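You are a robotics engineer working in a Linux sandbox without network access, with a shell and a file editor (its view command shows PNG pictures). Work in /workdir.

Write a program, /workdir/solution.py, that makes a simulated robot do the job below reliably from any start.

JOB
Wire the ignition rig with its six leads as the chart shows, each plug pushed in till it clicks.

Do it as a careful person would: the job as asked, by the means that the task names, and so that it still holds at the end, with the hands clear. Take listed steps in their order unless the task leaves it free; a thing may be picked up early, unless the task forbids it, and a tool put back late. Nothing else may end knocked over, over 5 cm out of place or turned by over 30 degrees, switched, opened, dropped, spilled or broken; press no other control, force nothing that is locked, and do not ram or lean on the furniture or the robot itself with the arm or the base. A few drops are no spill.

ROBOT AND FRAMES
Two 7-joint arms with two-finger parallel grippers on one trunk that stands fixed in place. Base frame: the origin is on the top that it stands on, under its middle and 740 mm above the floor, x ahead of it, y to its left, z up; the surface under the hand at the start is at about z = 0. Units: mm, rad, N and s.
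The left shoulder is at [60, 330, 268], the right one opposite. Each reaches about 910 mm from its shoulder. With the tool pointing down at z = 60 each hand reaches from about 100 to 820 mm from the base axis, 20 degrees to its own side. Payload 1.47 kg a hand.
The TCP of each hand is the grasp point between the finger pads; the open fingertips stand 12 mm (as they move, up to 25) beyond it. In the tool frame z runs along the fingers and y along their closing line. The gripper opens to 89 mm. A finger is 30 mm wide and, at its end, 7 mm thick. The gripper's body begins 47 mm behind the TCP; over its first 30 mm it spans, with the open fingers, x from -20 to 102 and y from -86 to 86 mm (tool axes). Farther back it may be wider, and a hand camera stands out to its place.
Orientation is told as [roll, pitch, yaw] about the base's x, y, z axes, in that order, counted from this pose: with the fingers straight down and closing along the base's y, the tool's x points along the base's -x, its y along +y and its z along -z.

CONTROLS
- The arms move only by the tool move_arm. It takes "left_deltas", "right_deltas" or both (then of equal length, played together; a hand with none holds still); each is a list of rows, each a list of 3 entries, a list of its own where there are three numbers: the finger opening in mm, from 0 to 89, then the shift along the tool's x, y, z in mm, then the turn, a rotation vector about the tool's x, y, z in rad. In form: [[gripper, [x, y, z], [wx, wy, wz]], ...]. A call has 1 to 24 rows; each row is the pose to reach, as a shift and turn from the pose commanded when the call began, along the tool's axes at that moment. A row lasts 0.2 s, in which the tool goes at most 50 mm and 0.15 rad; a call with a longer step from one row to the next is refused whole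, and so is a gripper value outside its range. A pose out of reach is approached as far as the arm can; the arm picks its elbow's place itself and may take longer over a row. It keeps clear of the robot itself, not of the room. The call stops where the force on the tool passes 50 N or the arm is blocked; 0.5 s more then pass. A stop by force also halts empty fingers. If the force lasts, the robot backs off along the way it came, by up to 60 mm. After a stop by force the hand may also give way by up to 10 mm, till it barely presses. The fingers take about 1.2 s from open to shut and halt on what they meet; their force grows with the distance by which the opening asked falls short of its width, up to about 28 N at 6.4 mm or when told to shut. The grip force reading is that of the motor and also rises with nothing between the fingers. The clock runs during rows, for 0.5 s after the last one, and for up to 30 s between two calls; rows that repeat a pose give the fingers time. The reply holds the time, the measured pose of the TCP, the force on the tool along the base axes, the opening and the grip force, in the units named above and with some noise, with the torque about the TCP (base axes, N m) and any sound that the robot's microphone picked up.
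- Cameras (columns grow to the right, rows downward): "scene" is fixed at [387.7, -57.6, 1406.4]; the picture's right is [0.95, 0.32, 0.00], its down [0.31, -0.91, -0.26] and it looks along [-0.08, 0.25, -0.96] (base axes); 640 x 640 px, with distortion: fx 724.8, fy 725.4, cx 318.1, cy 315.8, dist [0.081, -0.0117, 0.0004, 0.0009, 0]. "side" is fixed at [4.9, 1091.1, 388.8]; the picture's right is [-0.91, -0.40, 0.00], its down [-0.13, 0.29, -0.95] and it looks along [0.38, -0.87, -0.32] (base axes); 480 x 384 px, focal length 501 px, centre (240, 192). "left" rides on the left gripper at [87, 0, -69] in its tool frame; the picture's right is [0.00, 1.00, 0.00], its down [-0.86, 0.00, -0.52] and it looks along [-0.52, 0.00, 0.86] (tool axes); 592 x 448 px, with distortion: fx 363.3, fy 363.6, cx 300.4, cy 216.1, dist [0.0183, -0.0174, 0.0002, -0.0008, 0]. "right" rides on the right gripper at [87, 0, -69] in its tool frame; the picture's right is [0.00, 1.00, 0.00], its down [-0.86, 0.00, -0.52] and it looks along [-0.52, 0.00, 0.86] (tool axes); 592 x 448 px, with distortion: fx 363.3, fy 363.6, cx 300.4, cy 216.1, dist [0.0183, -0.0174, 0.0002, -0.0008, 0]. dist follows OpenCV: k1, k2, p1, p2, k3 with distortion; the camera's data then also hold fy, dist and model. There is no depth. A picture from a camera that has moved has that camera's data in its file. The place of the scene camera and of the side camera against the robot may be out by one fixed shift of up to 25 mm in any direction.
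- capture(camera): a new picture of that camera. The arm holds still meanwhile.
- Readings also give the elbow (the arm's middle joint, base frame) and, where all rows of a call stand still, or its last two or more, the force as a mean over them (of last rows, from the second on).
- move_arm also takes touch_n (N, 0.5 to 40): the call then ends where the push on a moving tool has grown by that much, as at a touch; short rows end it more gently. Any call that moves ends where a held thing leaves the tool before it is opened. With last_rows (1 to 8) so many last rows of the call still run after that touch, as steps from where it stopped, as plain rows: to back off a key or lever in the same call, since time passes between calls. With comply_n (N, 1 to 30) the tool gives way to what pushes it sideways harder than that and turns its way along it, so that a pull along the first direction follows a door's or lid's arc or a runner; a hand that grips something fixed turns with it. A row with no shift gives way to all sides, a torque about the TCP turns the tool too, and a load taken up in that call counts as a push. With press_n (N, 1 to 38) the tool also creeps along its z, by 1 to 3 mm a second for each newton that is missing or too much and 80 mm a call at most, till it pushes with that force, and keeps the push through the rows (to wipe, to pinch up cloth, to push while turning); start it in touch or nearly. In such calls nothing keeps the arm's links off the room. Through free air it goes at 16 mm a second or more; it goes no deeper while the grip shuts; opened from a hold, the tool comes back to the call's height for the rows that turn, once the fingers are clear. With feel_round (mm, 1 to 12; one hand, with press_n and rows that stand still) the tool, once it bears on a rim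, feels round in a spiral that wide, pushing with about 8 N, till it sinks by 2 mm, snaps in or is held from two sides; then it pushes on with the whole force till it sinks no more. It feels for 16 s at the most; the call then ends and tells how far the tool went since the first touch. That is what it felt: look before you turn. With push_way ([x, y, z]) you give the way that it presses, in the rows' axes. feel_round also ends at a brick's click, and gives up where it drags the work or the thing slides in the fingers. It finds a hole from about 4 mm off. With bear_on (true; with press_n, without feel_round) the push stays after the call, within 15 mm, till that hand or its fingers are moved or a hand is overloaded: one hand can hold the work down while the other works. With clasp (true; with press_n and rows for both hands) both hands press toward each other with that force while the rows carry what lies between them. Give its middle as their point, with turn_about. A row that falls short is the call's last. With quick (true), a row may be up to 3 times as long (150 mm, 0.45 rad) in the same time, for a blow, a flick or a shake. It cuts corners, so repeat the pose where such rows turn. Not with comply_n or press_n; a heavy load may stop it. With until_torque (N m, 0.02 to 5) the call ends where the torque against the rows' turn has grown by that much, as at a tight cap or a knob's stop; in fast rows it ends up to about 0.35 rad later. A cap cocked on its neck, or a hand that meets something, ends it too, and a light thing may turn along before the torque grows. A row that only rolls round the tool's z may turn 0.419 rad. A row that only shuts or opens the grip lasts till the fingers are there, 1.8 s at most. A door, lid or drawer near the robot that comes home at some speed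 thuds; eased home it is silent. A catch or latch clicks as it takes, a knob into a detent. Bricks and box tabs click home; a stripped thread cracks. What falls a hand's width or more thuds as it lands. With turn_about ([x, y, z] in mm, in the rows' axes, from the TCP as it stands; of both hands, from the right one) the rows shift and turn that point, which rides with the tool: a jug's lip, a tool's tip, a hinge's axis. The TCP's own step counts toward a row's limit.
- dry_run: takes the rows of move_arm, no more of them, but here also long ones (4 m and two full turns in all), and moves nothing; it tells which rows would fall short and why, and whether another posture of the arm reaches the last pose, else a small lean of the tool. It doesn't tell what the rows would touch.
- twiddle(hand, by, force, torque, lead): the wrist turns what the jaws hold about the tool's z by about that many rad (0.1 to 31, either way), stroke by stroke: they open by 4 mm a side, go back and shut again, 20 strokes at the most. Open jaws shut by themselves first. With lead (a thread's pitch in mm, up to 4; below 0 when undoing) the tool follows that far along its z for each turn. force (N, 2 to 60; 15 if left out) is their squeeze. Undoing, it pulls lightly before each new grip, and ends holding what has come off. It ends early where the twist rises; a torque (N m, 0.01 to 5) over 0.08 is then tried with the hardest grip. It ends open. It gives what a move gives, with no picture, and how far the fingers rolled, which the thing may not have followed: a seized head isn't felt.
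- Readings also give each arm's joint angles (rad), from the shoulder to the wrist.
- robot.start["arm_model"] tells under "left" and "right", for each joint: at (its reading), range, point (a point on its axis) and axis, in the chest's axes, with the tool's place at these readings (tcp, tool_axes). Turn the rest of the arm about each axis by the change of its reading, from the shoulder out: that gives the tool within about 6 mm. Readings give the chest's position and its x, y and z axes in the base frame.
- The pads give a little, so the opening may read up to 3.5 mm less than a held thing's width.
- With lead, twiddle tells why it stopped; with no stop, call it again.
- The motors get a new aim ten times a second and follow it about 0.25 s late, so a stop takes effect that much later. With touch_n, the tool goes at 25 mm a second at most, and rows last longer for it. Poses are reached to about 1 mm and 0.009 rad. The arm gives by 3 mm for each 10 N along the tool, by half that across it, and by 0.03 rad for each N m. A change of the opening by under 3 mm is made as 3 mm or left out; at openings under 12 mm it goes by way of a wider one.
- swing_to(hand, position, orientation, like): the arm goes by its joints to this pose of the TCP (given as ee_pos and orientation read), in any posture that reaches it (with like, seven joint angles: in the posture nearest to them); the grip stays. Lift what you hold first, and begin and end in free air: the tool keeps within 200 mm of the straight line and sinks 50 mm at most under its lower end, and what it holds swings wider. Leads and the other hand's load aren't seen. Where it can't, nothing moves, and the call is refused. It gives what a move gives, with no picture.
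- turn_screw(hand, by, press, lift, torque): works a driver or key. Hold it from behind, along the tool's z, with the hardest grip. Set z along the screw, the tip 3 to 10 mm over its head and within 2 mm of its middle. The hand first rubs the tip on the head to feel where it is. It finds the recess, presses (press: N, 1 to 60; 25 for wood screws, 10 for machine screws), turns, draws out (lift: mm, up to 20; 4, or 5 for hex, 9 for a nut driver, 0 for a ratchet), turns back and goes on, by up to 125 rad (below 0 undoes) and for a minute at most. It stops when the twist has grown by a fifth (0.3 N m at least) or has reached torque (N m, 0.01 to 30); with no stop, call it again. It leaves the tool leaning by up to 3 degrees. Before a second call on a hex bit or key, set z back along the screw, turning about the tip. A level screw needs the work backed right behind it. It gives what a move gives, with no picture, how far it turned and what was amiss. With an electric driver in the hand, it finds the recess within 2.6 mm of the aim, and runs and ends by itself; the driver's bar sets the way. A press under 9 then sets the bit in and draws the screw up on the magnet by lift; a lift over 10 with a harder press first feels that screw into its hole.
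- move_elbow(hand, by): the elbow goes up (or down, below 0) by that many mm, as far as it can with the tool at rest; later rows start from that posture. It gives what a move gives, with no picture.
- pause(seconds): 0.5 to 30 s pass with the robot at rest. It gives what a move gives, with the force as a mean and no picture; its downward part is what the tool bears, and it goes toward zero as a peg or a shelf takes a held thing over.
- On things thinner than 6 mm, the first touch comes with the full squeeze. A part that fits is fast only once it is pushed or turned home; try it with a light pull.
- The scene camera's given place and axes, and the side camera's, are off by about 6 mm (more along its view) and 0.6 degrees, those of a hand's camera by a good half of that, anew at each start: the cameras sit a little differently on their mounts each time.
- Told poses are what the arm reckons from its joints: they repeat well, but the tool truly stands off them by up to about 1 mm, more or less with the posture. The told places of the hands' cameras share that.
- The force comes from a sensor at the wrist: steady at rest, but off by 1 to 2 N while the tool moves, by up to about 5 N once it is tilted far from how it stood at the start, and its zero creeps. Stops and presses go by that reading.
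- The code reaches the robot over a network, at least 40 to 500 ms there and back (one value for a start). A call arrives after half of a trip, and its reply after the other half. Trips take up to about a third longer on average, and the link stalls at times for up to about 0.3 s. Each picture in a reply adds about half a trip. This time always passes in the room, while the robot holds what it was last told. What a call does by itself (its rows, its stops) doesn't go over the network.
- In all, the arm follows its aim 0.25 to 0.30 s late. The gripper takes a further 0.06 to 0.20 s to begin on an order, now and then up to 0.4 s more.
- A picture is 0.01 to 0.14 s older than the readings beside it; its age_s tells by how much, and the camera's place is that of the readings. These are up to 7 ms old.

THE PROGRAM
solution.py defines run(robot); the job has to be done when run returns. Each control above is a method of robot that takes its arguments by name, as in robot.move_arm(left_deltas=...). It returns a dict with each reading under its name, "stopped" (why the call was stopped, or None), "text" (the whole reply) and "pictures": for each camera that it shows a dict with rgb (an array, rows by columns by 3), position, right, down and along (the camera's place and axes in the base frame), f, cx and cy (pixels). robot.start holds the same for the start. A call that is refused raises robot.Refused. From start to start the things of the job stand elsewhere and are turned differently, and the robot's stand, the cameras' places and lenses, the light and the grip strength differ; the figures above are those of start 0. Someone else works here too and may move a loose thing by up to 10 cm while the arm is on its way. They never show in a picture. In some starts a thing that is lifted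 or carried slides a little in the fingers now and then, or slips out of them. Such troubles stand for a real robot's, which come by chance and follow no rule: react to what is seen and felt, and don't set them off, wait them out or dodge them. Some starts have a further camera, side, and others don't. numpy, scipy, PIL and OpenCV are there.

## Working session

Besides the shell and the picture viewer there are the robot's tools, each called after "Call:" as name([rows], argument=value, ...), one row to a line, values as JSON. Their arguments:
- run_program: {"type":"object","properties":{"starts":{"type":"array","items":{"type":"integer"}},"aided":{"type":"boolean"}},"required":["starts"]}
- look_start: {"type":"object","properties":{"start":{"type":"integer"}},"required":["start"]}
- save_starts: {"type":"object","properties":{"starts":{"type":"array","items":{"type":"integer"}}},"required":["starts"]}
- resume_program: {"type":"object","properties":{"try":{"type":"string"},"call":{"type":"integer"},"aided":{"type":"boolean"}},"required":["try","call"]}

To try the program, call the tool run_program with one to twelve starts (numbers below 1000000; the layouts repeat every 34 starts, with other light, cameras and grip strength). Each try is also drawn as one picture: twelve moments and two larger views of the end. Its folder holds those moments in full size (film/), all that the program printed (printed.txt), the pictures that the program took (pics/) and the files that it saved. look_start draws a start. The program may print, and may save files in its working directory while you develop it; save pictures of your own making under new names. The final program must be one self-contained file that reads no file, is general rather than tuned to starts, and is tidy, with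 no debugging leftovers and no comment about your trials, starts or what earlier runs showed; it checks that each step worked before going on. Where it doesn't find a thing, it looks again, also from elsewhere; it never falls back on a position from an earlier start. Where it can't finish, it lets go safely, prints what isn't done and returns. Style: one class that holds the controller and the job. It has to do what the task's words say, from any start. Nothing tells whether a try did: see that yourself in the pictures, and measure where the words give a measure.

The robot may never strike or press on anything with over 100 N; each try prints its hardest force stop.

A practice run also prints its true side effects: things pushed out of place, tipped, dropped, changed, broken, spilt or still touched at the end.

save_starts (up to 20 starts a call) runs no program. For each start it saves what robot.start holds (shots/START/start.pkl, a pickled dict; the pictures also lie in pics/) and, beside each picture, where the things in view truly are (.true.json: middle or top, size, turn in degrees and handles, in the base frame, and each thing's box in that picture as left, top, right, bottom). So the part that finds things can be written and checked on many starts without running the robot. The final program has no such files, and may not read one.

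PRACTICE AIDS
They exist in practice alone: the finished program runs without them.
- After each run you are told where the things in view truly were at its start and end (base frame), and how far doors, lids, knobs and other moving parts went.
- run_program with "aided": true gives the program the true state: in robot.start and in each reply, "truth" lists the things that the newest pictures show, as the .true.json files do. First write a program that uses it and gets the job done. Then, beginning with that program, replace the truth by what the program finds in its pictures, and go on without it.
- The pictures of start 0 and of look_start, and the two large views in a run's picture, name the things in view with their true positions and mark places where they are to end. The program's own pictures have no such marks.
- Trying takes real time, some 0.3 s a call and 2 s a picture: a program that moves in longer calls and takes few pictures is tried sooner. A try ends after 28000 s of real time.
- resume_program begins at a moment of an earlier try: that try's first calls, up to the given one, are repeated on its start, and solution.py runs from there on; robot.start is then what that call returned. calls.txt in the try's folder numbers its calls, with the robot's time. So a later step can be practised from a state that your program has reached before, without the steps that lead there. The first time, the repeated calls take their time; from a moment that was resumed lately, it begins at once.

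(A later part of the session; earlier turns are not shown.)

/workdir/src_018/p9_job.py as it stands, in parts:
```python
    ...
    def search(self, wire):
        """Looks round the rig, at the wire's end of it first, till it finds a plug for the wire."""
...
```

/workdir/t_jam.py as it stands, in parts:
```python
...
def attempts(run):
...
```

View /workdir/v/shot.png

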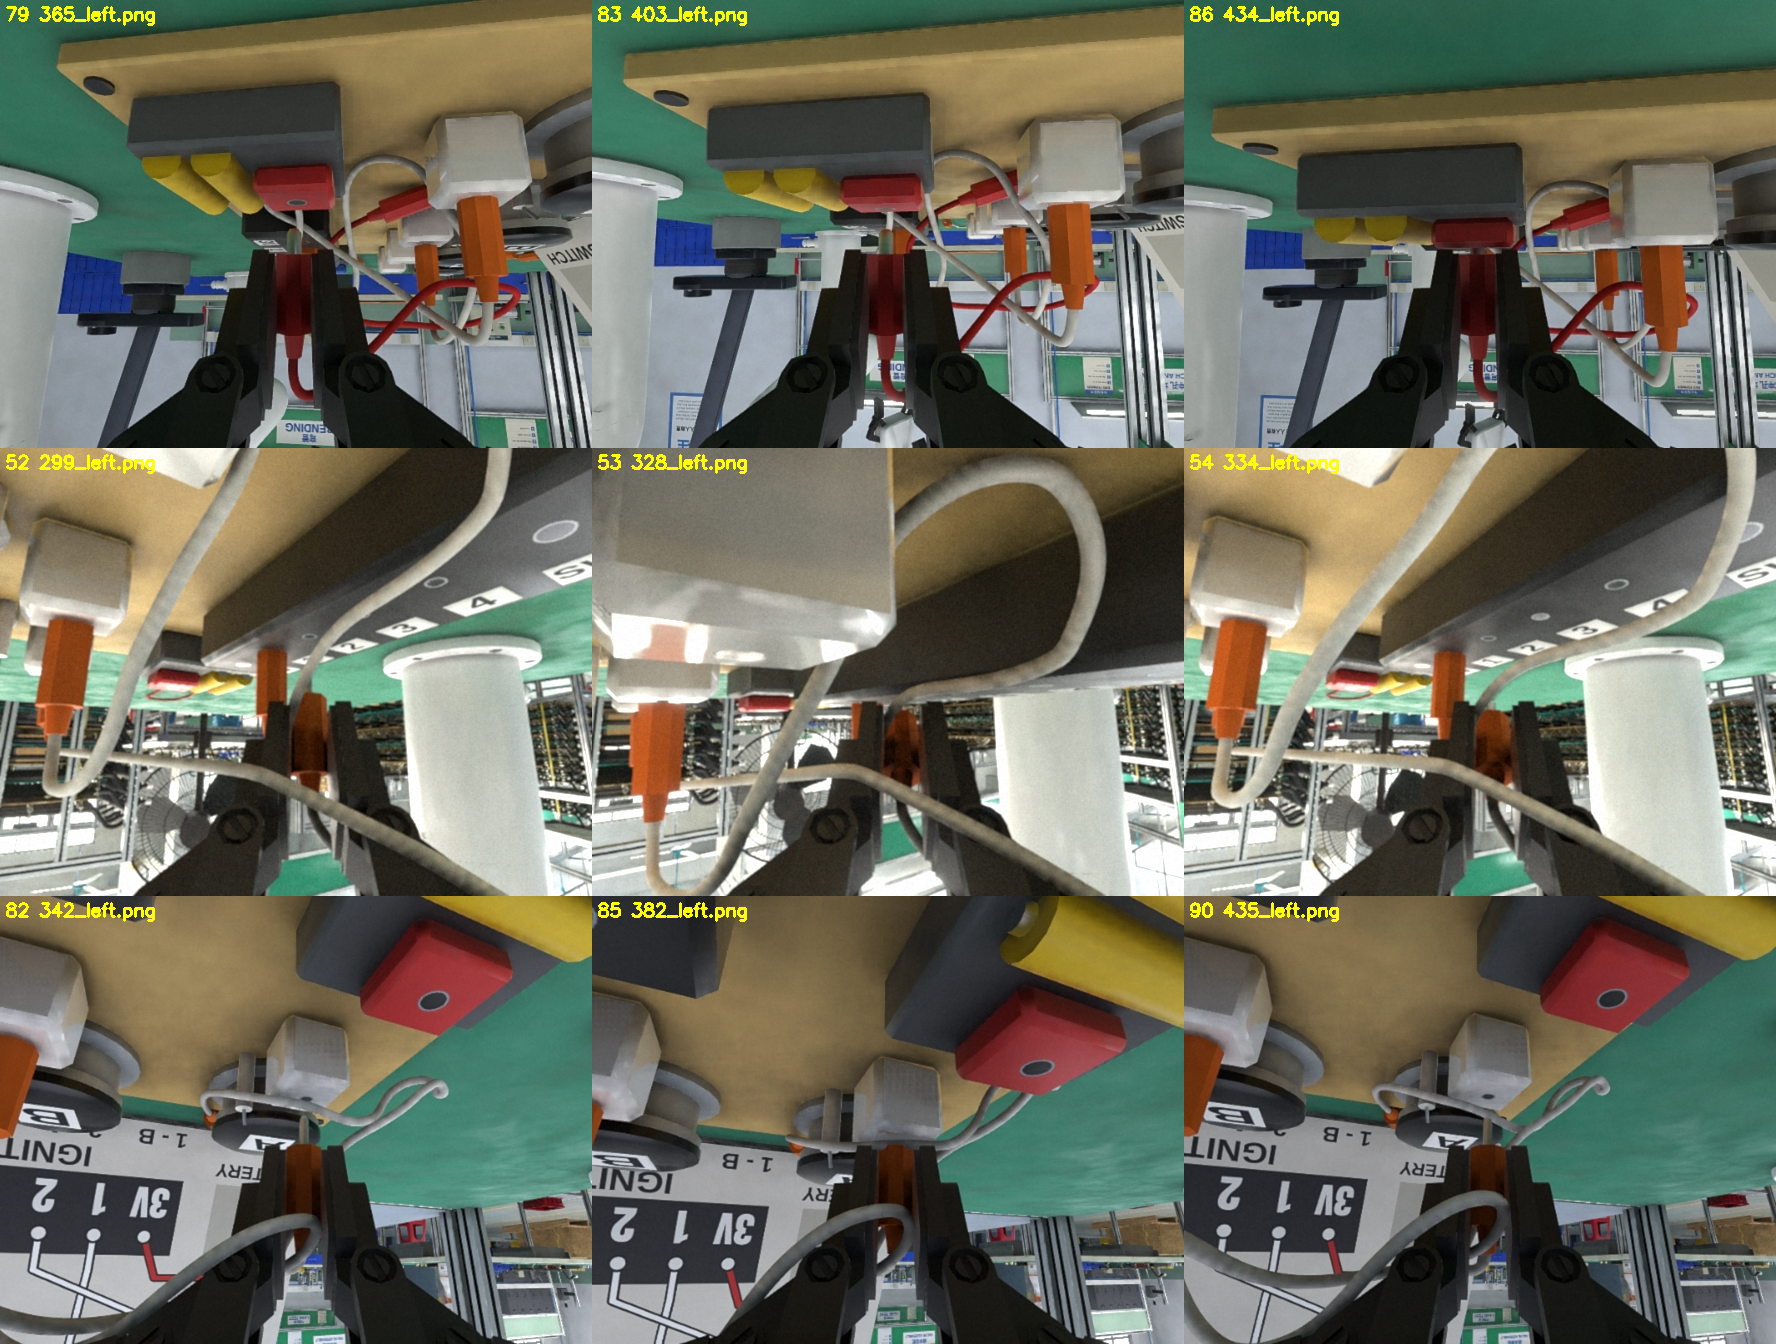

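```bash
cd /workdir; cat > t_ev.py <<'EOF'
import sys,re
run=sys.argv[1]
for n in sys.argv[2:]:
    print('=====',n); last=''
    for l in open(f'runs/{run}_start{n}/printed.txt',errors='replace'):
        l=re.sub(r' +',' ',l.strip())
        if ' plan ' in l: last=l; continue
        if ' at plug' in l or (' seen 45' in l and last):
            if last: print(last[:130]); last=''
        if re.search(r'RESULT \S+ False|heard [^s]|CAUGHT|GONE|RESEAT|NO PLAN|ODD|refused|no route|BLOCKED',l): print('      ',l[:150])
EOF
python t_ev.py 019 70 100 93 73
```

```text
===== 70
26.3 plan left orange [127. 317. 7.] to B slant 35 lean 0 twist 0 back 22 height 110 cost 0.5 (hold 0.5)
105.9 plan left orange [ 69. 283. 7.] to [-48. 312. 9.] slant 90 lean 0 twist 37 back 82 height 50 cost 7.5 (hold 0.8)
145.1 plan left orange [ 69. 283. 7.] to [-48. 312. 9.] slant -90 lean 0 twist 38 back 82 height 50 cost 9.9 (hold 0.9)
195.1 plan left orange [-50. 310. 7.] to 1 slant 55 lean -0 twist -220 back 28 height 110 cost 4.6 (hold 1.3)
       269.8 CAUGHT 0 0 0 [245.9 254.9 94. ]
       272.5 CAUGHT -40 0 0 [246.2 255.3 98.8]
       275.1 CAUGHT 0 40 0 [246. 255.7 100.7]
       277.8 CAUGHT 0 -40 0 [246.4 255.3 101.3]
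       280.4 CAUGHT 0 0 1.2 [245.9 255.5 101.8]
       282.9 CAUGHT 0 0 -1.2 [245.8 255.7 102.2]
       285.4 CAUGHT 40 0 0 [246. 255.9 102.4]
       293.8 heard pop
       294.8 ODD STOP [] [-0.1 0. -0.2] [-3.3 -3.7 1.6] [ 1.33 -1.25 -0.48 2.73 -0.56 1.67 -1.08]
       304.2 GONE 1
444.9 plan left orange [19. 50. 41.] to B slant 35 lean 0 twist 20 back 22 height 110 cost 4.8 (hold 0.0)
       467.4 heard pop
561.1 plan left orange [-152. -40. 7.] to 1 slant 55 lean 0 twist 100 back 28 height 110 cost 2.9 (hold 1.2)
644.8 plan left orange [ 1. 268. 7.] to A slant 35 lean 0 twist 40 back 22 height 110 cost 0.7 (hold 0.5)
722.9 plan left orange [ 56. 253. 7.] to [ 68. 382. 9.] slant 90 lean 0 twist 44 back 33 height 50 cost 3.3 (hold 0.6)
778.1 plan left orange [ 69. 381. 7.] to 2 slant 35 lean 0 twist -60 back 22 height 110 cost 2.1 (hold 0.5)
868.7 plan left red [-109. 250. 8.] to battery slant 35 lean 0 twist 130 back 22 height 131 cost 1.8 (hold 0.5)
951.4 plan left red [-48. 158. 41.] to battery slant 35 lean 0 twist 10 back 22 height 131 cost 0.9 (hold 0.1)
       986.8 heard pop
1068.7 plan left red [-148. 275. 7.] to [-95. 436. 9.] slant 90 lean 0 twist -28 back 33 height 50 cost 5.1 (hold 0.5)
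1125.7 plan left red [-99. 429. 8.] to 3V slant 35 lean 0 twist -90 back 22 height 131 cost 2.9 (hold 0.5)
1196.2 plan right orange [ 132. -300. 7.] to C slant 35 lean 0 twist 100 back 22 height 110 cost 1.3 (hold 0.5)
1293.7 plan right orange [ 19. -50. 41.] to C slant 35 lean 0 twist 0 back 22 height 110 cost 1.7 (hold 0.0)
       1322.6 heard pop
1419.8 plan right orange [ 19. -50. 41.] to C slant 35 lean 0 twist 0 back 22 height 110 cost 3.8 (hold 0.0)
       1449.7 heard pop
1537.7 plan right orange [ 117. -254. 7.] to [-183. -241. 9.] slant -90 lean 0 twist -67 back 33 height 50 cost 8.1 (hold 0.5)
1594.5 plan right orange [-185. -236. 7.] to 4 slant 45 lean -0 twist 30 back 24 height 110 cost 0.4 (hold 0.3)
1684.1 plan right orange [ 34. -325. 7.] to D slant 35 lean -0 twist 20 back 22 height 110 cost 1.5 (hold 0.5)
1767.2 plan right orange [ -12. -284. 7.] to [ 152. -375. 9.] slant -90 lean -0 twist 23 back 33 height 50 cost 2.9 (hold 0.5)
1827.7 plan right orange [ 139. -356. 7.] to 3 slant 35 lean 0 twist 40 back 22 height 123 cost 1.5 (hold 0.5)
1911.8 plan right blue [ -69. -289. 7.] to switch slant 45 lean 0 twist -140 back 24 height 110 cost 2.5 (hold 0.8)
       2083.7 RESULT switch False 12.9
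2118.7 plan right blue [ -52. -250. 7.] to switch slant 45 lean 0 twist -100 back 24 height 110 cost 2.3 (hold 1.4)
2198.6 plan right blue [ -60. -286. 8.] to [ 76. -401. 9.] slant -90 lean -0 twist -37 back 33 height 50 cost 2.0 (hold 0.5)
2252.3 plan left blue [ 32. -282. 7.] to SW slant 35 lean 0 twist -90 back 22 height 122 cost 1.2 (hold 0.5)
===== 100
56.7 plan left orange [112. 291. 7.] to B slant 35 lean -0 twist -10 back 22 height 110 cost 0.5 (hold 0.5)
134.4 plan left orange [ 76. 307. 7.] to 1 slant -65 lean 0 twist -100 back 30 height 110 cost 3.2 (hold 2.4)
       160.2 ODD STOP [] [ 0. -0.5 0.3] [0.1 1.9 7.02] [-1.39 0.28 1.07 2.75 1.08 -0.41 2.25]
       162.5 ODD STOP [] [-0.4 -0.4 0. ] [-0.23 -1.73 -7.3 ] [-1.52 -0.06 1.22 2.79 1.21 -0.08 2.28]
318.5 plan left orange [19. 50. 41.] to B slant 35 lean 0 twist 0 back 22 height 110 cost 2.1 (hold 0.0)
       343.8 heard pop
428.8 plan left orange [ 50. 312. 7.] to [-183. -141. 9.] slant -70 lean 0 twist 150 back 22 height 110 cost 13.3 (hold 1.3)
602.5 plan left orange [-175. -118. 7.] to [ 68. 282. 9.] slant 90 lean -0 twist 16 back 33 height 110 cost 11.9 (hold 0.5)
713.5 plan left orange [ 46. 261. 7.] to 1 slant 35 lean 0 twist 20 back 22 height 110 cost 3.0 (hold 2.2)
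799.6 plan left orange [122. 279. 7.] to A slant 35 lean 0 twist -30 back 22 height 110 cost 1.0 (hold 0.9)
870.3 plan left orange [-68. 290. 7.] to [-20. 386. 9.] slant 90 lean -0 twist -31 back 82 height 50 cost 4.7 (hold 1.5)
925.2 plan left orange [-26. 386. 7.] to 2 slant 35 lean 0 twist -110 back 22 height 125 cost 2.1 (hold 0.5)
1003.2 plan left red [-79. 255. 8.] to battery slant 35 lean 0 twist 60 back 22 height 110 cost 2.9 (hold 0.5)
       1088.5 swing refused: it found no way there; nothing moved
1088.5 plan left red [-126. 219. 7.] to [-38. 385. 9.] slant -90 lean 0 twist -29 back 14 height 50 cost 7.9 (hold 1.7)
1132.4 plan left red [-35. 373. 7.] to [-38. 435. 9.] slant 90 lean 0 twist 1 back 33 height 50 cost 5.1 (hold 0.5)
1191.5 plan left red [-45. 399. 7.] to 3V slant 45 lean 0 twist 30 back 24 height 125 cost 3.5 (hold 0.8)
1272.7 plan left orange [ 49. -323. 7.] to C slant 45 lean 0 twist -30 back 24 height 110 cost 1.0 (hold 0.8)
1349.0 plan left orange [ 9. -272. 7.] to 4 slant 35 lean 0 twist 0 back 22 height 110 cost 0.1 (hold 0.1)
1428.7 plan right orange [ 147. -222. 7.] to D slant 35 lean -0 twist 80 back 22 height 110 cost 1.1 (hold 0.5)
1525.4 plan right orange [ 192. -194. 7.] to [ 182. -318. 9.] slant -70 lean 0 twist -49 back 31 height 50 cost 5.0 (hold 0.7)
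1586.3 plan right orange [ 182. -318. 7.] to 3 slant 35 lean 0 twist 20 back 22 height 170 cost 3.0 (hold 0.6)
       1667.3 CAUGHT 0 0 0 [307.9 230.6 127.2]
       1670.6 CAUGHT -40 0 0 [305.4 229.6 132.2]
       1674.7 CAUGHT 0 40 0 [309.9 229. 128. ]
       1700.7 no route right [ 0.78 -0.22 0.11 2.26 0.15 0.72 -0.8 ] [ 0.31 -0.66 0.59 3.02 1.64 0.83 -2.07]
       1700.7 no route right [ 0.78 -0.22 0.11 2.26 0.15 0.72 -0.8 ] [ 0.35 -0.65 0.66 2.95 1.42 0.73 -1.78]
       1700.7 no route right [ 0.78 -0.22 0.11 2.26 0.15 0.72 -0.8 ] [ 0.5 -0.77 0.7 3. 1.35 0.74 -1.58]
1700.7 plan right blue [-118. -233. 7.] to switch slant 35 lean 0 twist -180 back 22 height 110 cost 3.0 (hold 0.5)
1797.2 plan right blue [-148. -201. 7.] to SW slant 55 lean 0 twist -20 back 28 height 131 cost 2.6 (hold 1.9)
===== 93
27.0 plan right orange [ 11. 248. 8.] to B slant -65 lean -0 twist -40 back 30 height 110 cost 2.0 (hold 1.8)
181.7 plan right orange [ 70. 230. 7.] to 1 slant -55 lean 0 twist -10 back 28 height 110 cost 1.1 (hold 1.1)
266.3 plan right orange [121. 259. 7.] to A slant -65 lean 0 twist -180 back 30 height 110 cost 3.8 (hold 1.8)
363.2 plan right orange [166. 243. 7.] to [132. 361. 9.] slant -90 lean -0 twist -37 back 178 height 50 cost 6.3 (hold 2.6)
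420.4 plan right orange [153. 141. 7.] to [-16. 383. 9.] slant -90 lean 0 twist -133 back 178 height 110 cost 9.1 (hold 2.1)
464.2 plan left orange [ 19. 150. 41.] to A slant 35 lean 0 twist 0 back 22 height 110 cost 3.8 (hold 0.0)
       513.0 heard pop
       521.3 LANE BLOCKED
       554.8 heard pop
       625.6 heard pop
       700.5 heard pop
       762.4 CAUGHT 0 0 0 [309.5 -57. 208. ]
780.3 plan left orange [153. 138. 8.] to [ 14. 335. 10.] slant 90 lean 0 twist -93 back 154 height 110 cost 10.6 (hold 1.7)
829.4 plan left orange [ 19. 150. 41.] to A slant 35 lean 0 twist 10 back 22 height 126 cost 7.4 (hold 0.7)
       861.4 heard pop
945.6 plan left orange [ 19. 150. 41.] to A slant 35 lean 0 twist -10 back 22 height 118 cost 9.4 (hold 0.5)
       974.4 heard pop
1065.6 plan right orange [-17. 372. 8.] to 2 slant 35 lean 0 twist -120 back 22 height 122 cost 1.8 (hold 0.8)
1225.2 plan right red [-36. 281. 8.] to [158. 334. 10.] slant -70 lean 0 twist 78 back 31 height 50 cost 3.9 (hold 0.7)
1280.7 plan right red [157. 333. 8.] to battery slant 35 lean 0 twist 90 back 22 height 110 cost 1.3 (hold 0.5)
1351.7 plan right red [-110. 316. 8.] to 3V slant 35 lean 0 twist -10 back 22 height 122 cost 0.4 (hold 0.0)
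1419.4 plan right orange [ -16. -252. 8.] to C slant -55 lean 0 twist 90 back 28 height 110 cost 1.8 (hold 1.5)
1501.0 plan right orange [ 27. -230. 8.] to [ -15. -308. 10.] slant -70 lean 0 twist 28 back 14 height 50 cost 4.1 (hold 2.1)
1550.3 plan right orange [ -14. -307. 8.] to 4 slant 45 lean 0 twist -10 back 24 height 110 cost 0.9 (hold 0.8)
1626.7 plan right orange [ 159. -283. 8.] to [ -61. -316. 10.] slant -90 lean -0 twist 44 back 33 height 50 cost 3.2 (hold 0.5)
1686.8 plan right orange [ -61. -316. 8.] to D slant -65 lean 0 twist 60 back 30 height 110 cost 2.1 (hold 1.8)
1766.4 plan right orange [ 220. -254. 8.] to [ 179. -372. 10.] slant -90 lean 0 twist -46 back 130 height 50 cost 4.5 (hold 2.1)
1834.7 plan right orange [ 198. -337. 8.] to 3 slant 35 lean -0 twist 20 back 22 height 110 cost 1.0 (hold 0.5)
       1902.9 heard pop
1953.9 plan right blue [-214. -256. 8.] to switch slant 35 lean 0 twist 150 back 22 height 110 cost 1.7 (hold 0.5)
2029.7 plan right blue [-182. -218. 8.] to SW slant 55 lean 0 twist 10 back 28 height 110 cost 1.5 (hold 1.4)
===== 73
31.0 plan left orange [ 4. 245. 7.] to B slant 35 lean 0 twist -10 back 22 height 110 cost 0.5 (hold 0.5)
120.4 plan left orange [ 61. 251. 7.] to 1 slant 45 lean 0 twist 70 back 24 height 110 cost 0.8 (hold 0.6)
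240.1 plan left orange [ 99. 246. 7.] to [-136. 291. 9.] slant -90 lean 0 twist -63 back 33 height 50 cost 2.6 (hold 0.5)
304.1 plan left orange [-137. 291. 7.] to A slant 35 lean 0 twist 0 back 22 height 110 cost 0.5 (hold 0.5)
391.5 plan left orange [157. 236. 7.] to 2 slant 35 lean 0 twist -40 back 22 height 124 cost 4.3 (hold 1.9)
486.3 plan left red [-195. 167. 7.] to battery slant 35 lean 0 twist 160 back 22 height 170 cost 1.6 (hold 0.5)
571.5 plan left red [-143. 155. 7.] to [-283. 191. 9.] slant 90 lean 23 twist 45 back 154 height 50 cost 5.7 (hold 2.9)
631.9 plan left red [-191. 265. 7.] to 3V slant 35 lean 0 twist 50 back 22 height 168 cost 1.2 (hold 0.7)
721.9 plan left orange [ 85. -263. 7.] to C slant -65 lean 0 twist 180 back 30 height 110 cost 3.9 (hold 1.8)
       811.2 CAUGHT 0 0 0 [346.3 77.6 147. ]
828.9 plan left orange [ 126. -227. 7.] to [ -44. -307. 9.] slant -90 lean 0 twist -41 back 22 height 50 cost 5.4 (hold 1.1)
886.8 plan left orange [ -45. -300. 7.] to 4 slant 45 lean -0 twist 50 back 24 height 110 cost 1.4 (hold 0.8)
976.2 plan left orange [ 40. -297. 7.] to D slant -75 lean 0 twist 160 back 32 height 110 cost 4.1 (hold 2.5)
1074.0 plan left orange [ -7. -302. 7.] to [ -16. -358. 9.] slant -90 lean 0 twist 9 back 33 height 50 cost 3.2 (hold 0.5)
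1133.5 plan left orange [ -17. -357. 7.] to 3 slant 35 lean 0 twist 120 back 22 height 136 cost 1.7 (hold 0.5)
       1238.0 no route left [ 0.53 -0.13 0.15 2.04 0.34 1.46 -1.72] [ 0.81 -0.42 0.76 2.69 -0.09 1.25 2.51]
       1255.0 no route right [ 0.63 -0.07 0.11 2.04 0.12 0.9 1.45] [ 0.03 -0.33 1.48 2.68 -0.09 -0.03 0.69]
       1259.3 no route left [-0.9 -0.95 -0.02 2.15 -0.02 1.95 -1.46] [ 0.3 -1.28 1.13 2.81 0.72 1.45 1.65]
       1259.3 no route left [-0.9 -0.95 -0.02 2.15 -0.02 1.95 -1.46] [ 1.35 -0.61 0.08 2.87 -0.2 1.16 2.51]
1259.3 plan right blue [-191. -165. 7.] to [ 128. -324. 9.] slant 70 lean 0 twist -143 back 31 height 110 cost 6.0 (hold 0.7)
1315.8 plan left blue [ 129. -318. 7.] to switch slant 45 lean 0 twist -60 back 24 height 110 cost 1.4 (hold 0.8)
       1409.2 no route left [ 1.11 0.11 -0.29 1.78 0.38 1.44 -1.6 ] [ 1.92 -1.55 -1.01 2.94 -1.01 1.66 -0.02]
       1416.1 no route right [ 0.01 -0.95 0. 2.15 -0. 1.95 1.5 ] [ 1.39 0.28 -0.09 2. 0.03 0.87 -0.09]
       1416.1 no route right [ 0.01 -0.95 0. 2.15 -0. 1.95 1.5 ] [ 1.67 0.3 -0.38 1.99 0.14 0.87 2.97]
       1416.1 no route left [-0.9 -0.95 -0.02 2.15 -0.02 1.95 -1.46] [ 0.05 -1.26 0.87 2.97 0.84 1.37 1.56]
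       1416.1 no route right [ 0.01 -0.95 0. 2.15 -0. 1.95 1.5 ] [ 0.77 0.33 0.58 1.99 -0.23 0.89 0.1 ]
       1416.1 no route right [ 0.01 -0.95 0. 2.15 -0. 1.95 1.5 ] [ 0.49 0.43 0.9 1.98 -0.42 0.93 -2.92]
       1420.7 no route right [ 0.01 -0.95 0. 2.15 -0. 1.95 1.5 ] [ 1.14 -0.15 0.11 2.53 0.02 0.77 -0.44]
       1420.7 no route right [ 0.01 -0.95 0. 2.15 -0. 1.95 1.5 ] [ 1.05 -0.16 0.21 2.53 0.05 0.77 2.68]
1420.7 plan left blue [-173. -127. 7.] to [-182. 86. 9.] slant 90 lean -0 twist -40 back 178 height 50 cost 8.9 (hold 2.6)
       1485.4 no route left [ 1.28 -1.01 -0.01 2.7 -0.4 1.46 2.13] [ 1.62 -0.25 -0.47 2.78 -0.55 1.51 2.91]
       1485.4 no route left [ 1.28 -1.01 -0.01 2.7 -0.4 1.46 2.13] [ 1.52 -0.52 -0.47 2.87 -0.61 1.52 2.86]
       1485.4 no route left [ 1.28 -1.01 -0.01 2.7 -0.4 1.46 2.13] [-0.17 -1.85 1.5 2.83 0.79 1.76 1.34]
       1485.4 no route left [ 1.28 -1.01 -0.01 2.7 -0.4 1.46 2.13] [ 1.46 -0.65 -0.46 2.92 -0.63 1.52 2.82]
       1485.4 no route left [ 1.28 -1.01 -0.01 2.7 -0.4 1.46 2.13] [-0.17 -1.79 1.42 2.89 0.78 1.71 1.34]
1485.4 plan left blue [-261. -6. 7.] to [ -33. -386. 9.] slant -55 lean 0 twist 132 back 28 height 50 cost 8.1 (hold 0.9)
       1511.6 heard pop
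       1599.2 GONE switch
1599.2 plan left blue [ 17. -176. 17.] to switch slant 35 lean 0 twist 10 back 22 height 110 cost 0.6 (hold 0.2)
1677.7 plan left blue [ -45. -378. 7.] to SW slant 35 lean -0 twist 10 back 22 height 110 cost 0.6 (hold 0.5)
```

```bash
cd /workdir; python - <<'EOF'
from t_jam import *
A=attempts('019')
print(sorted((round(a['sup'],2),a['ok'],a['n'],a['sock']) for a in A)[:24])
EOF
grep -a -A14 "^ *388.1 plan" runs/019_start68/printed.txt | tail -n 14 | cut -c1-200; python t_press.py 019 bad 70 81 82 85 73| grep -v "^    m.*True" | cut -c1-250; grep -a -B3 -A25 "LANE BLOCKED" runs/019_start82/printed.txt | grep -av press | cut -c1-200 | head -20
```

```text
[(0.19, False, 96, '2'), (0.21, False, 96, '2'), (0.22, False, 96, '2'), (0.22, False, 96, '2'), (0.24, False, 96, '2'), (0.28, True, 82, 'SW'), (0.3, True, 91, 'switch'), (0.33, False, 96, '2'), (0.33, True, 91, '3V'), (0.36, False, 81, '3V'), (0.36, False, 96, 'D'), (0.37, True, 91, 'C'), (0.38, False, 70, 'switch'), (0.39, True, 96, 'D'), (0.4, True, 100, '3V'), (0.41, False, 70, 'switch'), (0.45, True, 100, '3'), (0.46, True, 93, 'battery'), (0.47, True, 96, 'switch'), (0.48, False, 93, 'A'), (0.48, True, 68, '3V'), (0.48, True, 81, '3V'), (0.48, True, 85, '4'), (0.48, True, 92, '4')]
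 396.2    swing left [-0.61 -0.44  0.2   2.1   0.19  1.57 -0.69] off [ 0.03 -0.   -0.02  0.01 -0.   -0.01  0.01] 
 399.6    swing left [-0.56 -0.29  0.21  2.59 -0.17  1.16  1.58] off [-0.01 -0.    0.01  0.    0.01 -0.   -0.  ] 
 402.8    seen 45 [ 0.29 -0.13 -0.02] [ 4.37 -1.23] support 0.89 2 pic 65
 405.0    seen 14 [0.01 0.1  0.06] [ 1.28 -0.01] support 0.88 3 pic 66
 408.0    at plug [ 0.11 -0.06 -0.21] [ 0.4 -0.1  0. ]
 409.5    width 14.0 27.8
 412.7    ODD STOP ['stopped in row 6 (left hand): the held thing left the tool; the commanded pose is now the measured one'] [ 0.8  0.6 -0.2] [ -2.22  34.44 -14.13] [-0.56 -0.29  0.24  2.63 -0.25  1.
 412.7 RESULT battery False 0.0
 420.6 look left [-17. 146.  37.] cost 0.5
 423.2    swing left [-0.31 -0.08  0.55  2.   -0.29  1.77  2.62] off [ 0.02  0.   -0.02 -0.    0.    0.    0.  ] 
 428.5    seated B [-0.05  0.13  1.25] 0.78 3 0
 428.5    seated 1 [-0.25  0.09  0.13] 0.70 3 0
 428.5    seated A [-0.24  0.17  0.17] 0.87 3 0
 428.5    seated 2 [-0.18  0.12  0.75] 0.81 3 0
70 t=1911.8 right blue to switch s45 lean 0
     SLID  P(0,0) d1.1 P(-2.2,0) d1.2 P(2.2,0) d1.1 P(0,2) d1.4 2.3:1 2.2:6 2.2:8 2.1:10 1.9:14 P(0,-2) d1.1 P(-4.4,0) d0.9 P(4.4,0) d1.1 P(-2.2,2) d1.3 2.4:1 2.4:5 2.3:8 2.1:10 2.3:14 P(2.2,-2) d1.1 P(-2.2,-2) d1.2 P(2.2,2) d1.0 AGAIN
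    m(-0.2 -0.1 1.2) p228 P(0,0) d0.9 P(-2.2,0) d0.8 P(2.2,0) d1.1 P(0,2) d1.0 P(0,-2) d0.8 P(-4.4,0) d0.8 P(4.4,0) d0.9 P(-2.2,2) d0.9 P(2.2,-2) d0.7 P(-2.2,-2) d0.9 P(2.2,2) d0.8 AGAIN
     False
81 t=24.7 left orange to B s-65 lean -0
    m(0.2 1.4 -0.0) p15 P(0,0) d11.2 3.8:4 3.3:6 3.1:10 2.9:14 2.9:14 2.2:17 2.1:19 1.9:22 AGAIN
    m(0.2 1.5 0.0) p17 P(0,0) d11.4 3.6:5 3.0:7 2.5:9 2.2:13 2.2:16 1.5:15 -0.5:13 AGAIN
81 t=235.4 left orange to A s-65 lean 0
    m(-0.0 0.8 -0.3) p37 P(0,0) d8.2 6.8:-3 6.9:3 5.3:4 5.1:4 4.2:8 3.8:10 3.3:12 3.0:15 3.0:17 2.6:21 AGAIN
    m(-0.1 1.5 0.0) p39 P(0,0) d6.7 8.3:2 8.0:3 5.5:3 5.1:6 5.2:9 5.1:12 4.6:12 4.2:14 3.9:17 3.0:16 2.5:15 2.8:17 1.1:16 0.9:16 0.8:16 0.4:19 0.4:18 0.2:20 0.2:24 AGAIN
    m(-0.2 0.9 -0.0) p41 P(0,0) d8.3 6.7:-3 6.3:2 5.9:2 5.1:5 4.8:8 4.8:12 4.7:15 4.6:17 4.3:21 AGAIN
    m(-0.2 0.9 0.1) p43 P(0,0) d10.1 4.9:4 4.5:8 4.3:10 4.0:13 3.2:14 3.1:19 3.1:21 AGAIN
81 t=510.5 left orange to 2 s45 lean -0
    m(0.2 -0.1 -0.4) p58 P(0,0) d0.6 P(-2.2,0) d0.6 P(2.2,0) d6.5 8.5:-3 8.7:3 8.3:7 8.2:8 8.2:11 7.9:16 6.9:16 6.7:19 5.3:19 4.1:19 2.2:18 0.3:15 0.0:16 -2.4:10 RISE 1.35(0.44,p59) AGAIN
    m(-0.6 -0.0 -0.2) p60 P(0,0) d10.7 4.3:-3 4.5:2 3.2:3 2.9:6 2.9:9 2.6:12 2.0:11 1.5:14 0.8:18 -1.5:16 RISE 2.07(0.45,p61) AGAIN
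    m(-0.6 0.0 0.0) p62 P(0,0) d10.8 4.2:-2 4.3:1 3.3:3 3.3:6 3.2:11 3.2:14 3.1:15 2.0:16 1.2:17 -0.2:19 RISE 3.86(0.48,p63) AGAIN
    m(-0.3 -0.1 -0.1) p64 P(0,0) d10.1 4.9:6 2.5:2 1.8:6 1.0:8 0.5:10 -0.1:13 RISE 4.7(0.45,p65) AGAIN
    m(-0.4 -0.1 0.3) p66 P(0,0) d9.7 5.3:5 2.5:3 2.4:7 2.0:9 0.9:11 0.1:12 -0.3:17 RISE 4.18(0.44,p67) AGAIN
     SLID  P(0,0) d8.8 6.2:0 6.0:5 6.0:7 5.9:10 5.8:14 4.5:13 3.5:13 2.8:14 2.8:13 2.7:17 2.1:16 2.5:17 2.0:18 2.3:20 SNAP 2.0:18 RISE 1.05(0.44,p69) True
81 t=879.7 left red to 3V s35 lean 0
    m(-0.0 0.2 0.3) p93 P(0,0) d1.9 1.8:2 1.5:6 1.0:8 -0.1:9 6.2:9 5.7:12 5.4:13 3.5:14 3.3:15 3.0:18 2.3:22 RISE 2.02(0.50,p94) AGAIN
81 t=1338.4 left orange to 3 s35 lean 0
    m(-0.4 0.3 0.3) p149 P(0,0) d8.1 6.9:0 6.7:3 6.5:8 6.4:12 5.8:11 5.5:13 5.0:16 3.4:15 3.2:16 3.0:20 RISE 2.08(0.52,p150) AGAIN
    m(-0.5 -0.1 0.6) p151 P(0,0) d6.2 8.8:-2 8.9:3 8.1:3 7.7:7 7.6:11 7.5:13 6.7:16 6.2:18 5.8:18 5.9:18 4.7:17 3.1:15 2.8:17 2.9:17 2.6:20 RISE 2.26(0.51,p152) AGAIN
    m(-0.5 -0.2 0.6) p153 P(0,0) d8.2 6.8:1 7.2:5 6.8:9 6.9:11 7.0:17 6.9:16 6.7:18 5.1:18 4.8:21 RISE 4.24(0.57,p154) AGAIN
    m(-0.6 -0.2 0.3) p155 P(0,0) d6.1 8.9:-3 9.3:1 7.7:2 7.2:5 7.5:9 7.4:13 7.3:16 6.8:22 RISE 6.29(0.55,p156) AGAIN
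82 t=99.2 left orange to 1 s55 lean 0
    m(-0.1 0.2 0.5) p24 P(0,0) d1.0 P(-2.2,0) d7.1 7.9:-3 8.0:0 8.0:4 7.1:8 7.1:12 6.6:14 5.9:16 5.5:15 5.0:18 3.9:20 RISE 3.96(0.66,p25) AGAIN
82 t=501.6 left orange to C s-65 lean 0
    m(-0.0 1.0 -0.6) p74 P(0,0) d7.2 7.8:-2 7.8:3 6.3:4 6.1:5 4.8:8 4.5:10 4.5:14 4.0:15 3.5:17 1.8:17 1.4:19 1.0:20 AGAIN
    m(0.1 0.7 -0.2) p76 P(0,0) d9.9 5.1:1 5.1:3 5.1:8 4.5:10 3.7:10 3.3:15 1.6:15 1.2:17 1.3:20 1.1:22 AGAIN
82 t=841.8 right orange to D s35 lean 0
    m(-0.8 0.1 0.5) p114 P(0,0) d1.3 2.4:0 2.4:3 2.3:7 2.3:10 -1.0:5 10.3:5 9.6:6 7.2:6 7.2:9 7.5:11 7.2:16 7.1:15 6.8:17 6.6:17 6.3:19 5.3:21 RISE 4.89(0.58,p115) AGAIN
85 t=511.9 left red to 3V s35 lean 0
    m(0.4 0.0 0.3) p66 P(0,0) d0.3 P(-2.2,0) d1.8 1.9:3 1.4:5 0.6:7 0.3:11 -0.1:14 6.2:14 5.8:17 5.4:20 4.3:22 RISE 4.63(0.41,p67) AGAIN
85 t=643.1 left orange to C s35 lean 0
    m(-0.7 0.0 0.2) p80 P(0,0) d5.9 9.1:-3 9.5:2 7.9:2 7.6:5 7.5:9 7.3:14 7.1:16 6.6:19 6.4:22 RISE 8.24(0.48,p81) AGAIN
73 t=120.4 left orange to 1 s45 lean 0
    m(0.3 0.1 0.4) p24 P(0,0) d8.2 6.8:0 6.6:3 6.5:8 6.4:11 6.0:13 6.1:16 6.1:19 5.9:21 RISE 4.89(0.61,p25) AGAIN
 989.8    lane [18. -1.] [-60.   4.]
 993.8    in hand [-0.02  0.22 -0.27] 0.72 [-0.16  0.55 -0.28] [-1. -0.] 0.73 12.7 pic 124
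 998.4    stop: ['stopped in row 10 (right hand): the forc'] [-0.9  1.1 -1. ] [-11.05  10.91  -2.02] [0.55 0.53 0.37 1.88 0.65 0.72 1.33]
 998.4    LANE BLOCKED
1005.1    in hand [-0.12 -0.08 -0.23] 0.57 [-0.12 -0.31 -0.25] [ 5. -0.] 0.56 12.7 pic 125
1005.1    socket [0.74 0.03 0.29] 4
1008.9    stop: ['stopped in row 12 (right hand): the forc'] [ 1.1 -0.3  1.3] [ 2.56 -0.03 12.4 ] [0.53 0.54 0.36 1.87 0.65 0.73 1.3 ]
1008.9    probe (0, 0) depth 0.6 [-0.2   0.13  0.34]
1013.8    stop: ['stopped in row 14 (right hand): the forc'] [ 2.7 -0.6 -0.3] [ 0.72 -0.93  7.6 ] [0.53 0.55 0.36 1.88 0.65 0.71 1.3 ]
1013.8    probe (-2.2, 0) depth 5.5 [ 0.8   1.12 -0.56]
1033.0    heard snap
1033.8 RESULT 3 True 13.3
1043.8 look right [ 112. -131.   20.] cost 0.5
1051.5    refined [ 410.15  155.62    0.17 -786.05] [-1.89  3.48  6.45 -1.65  1.74  0.95]
```

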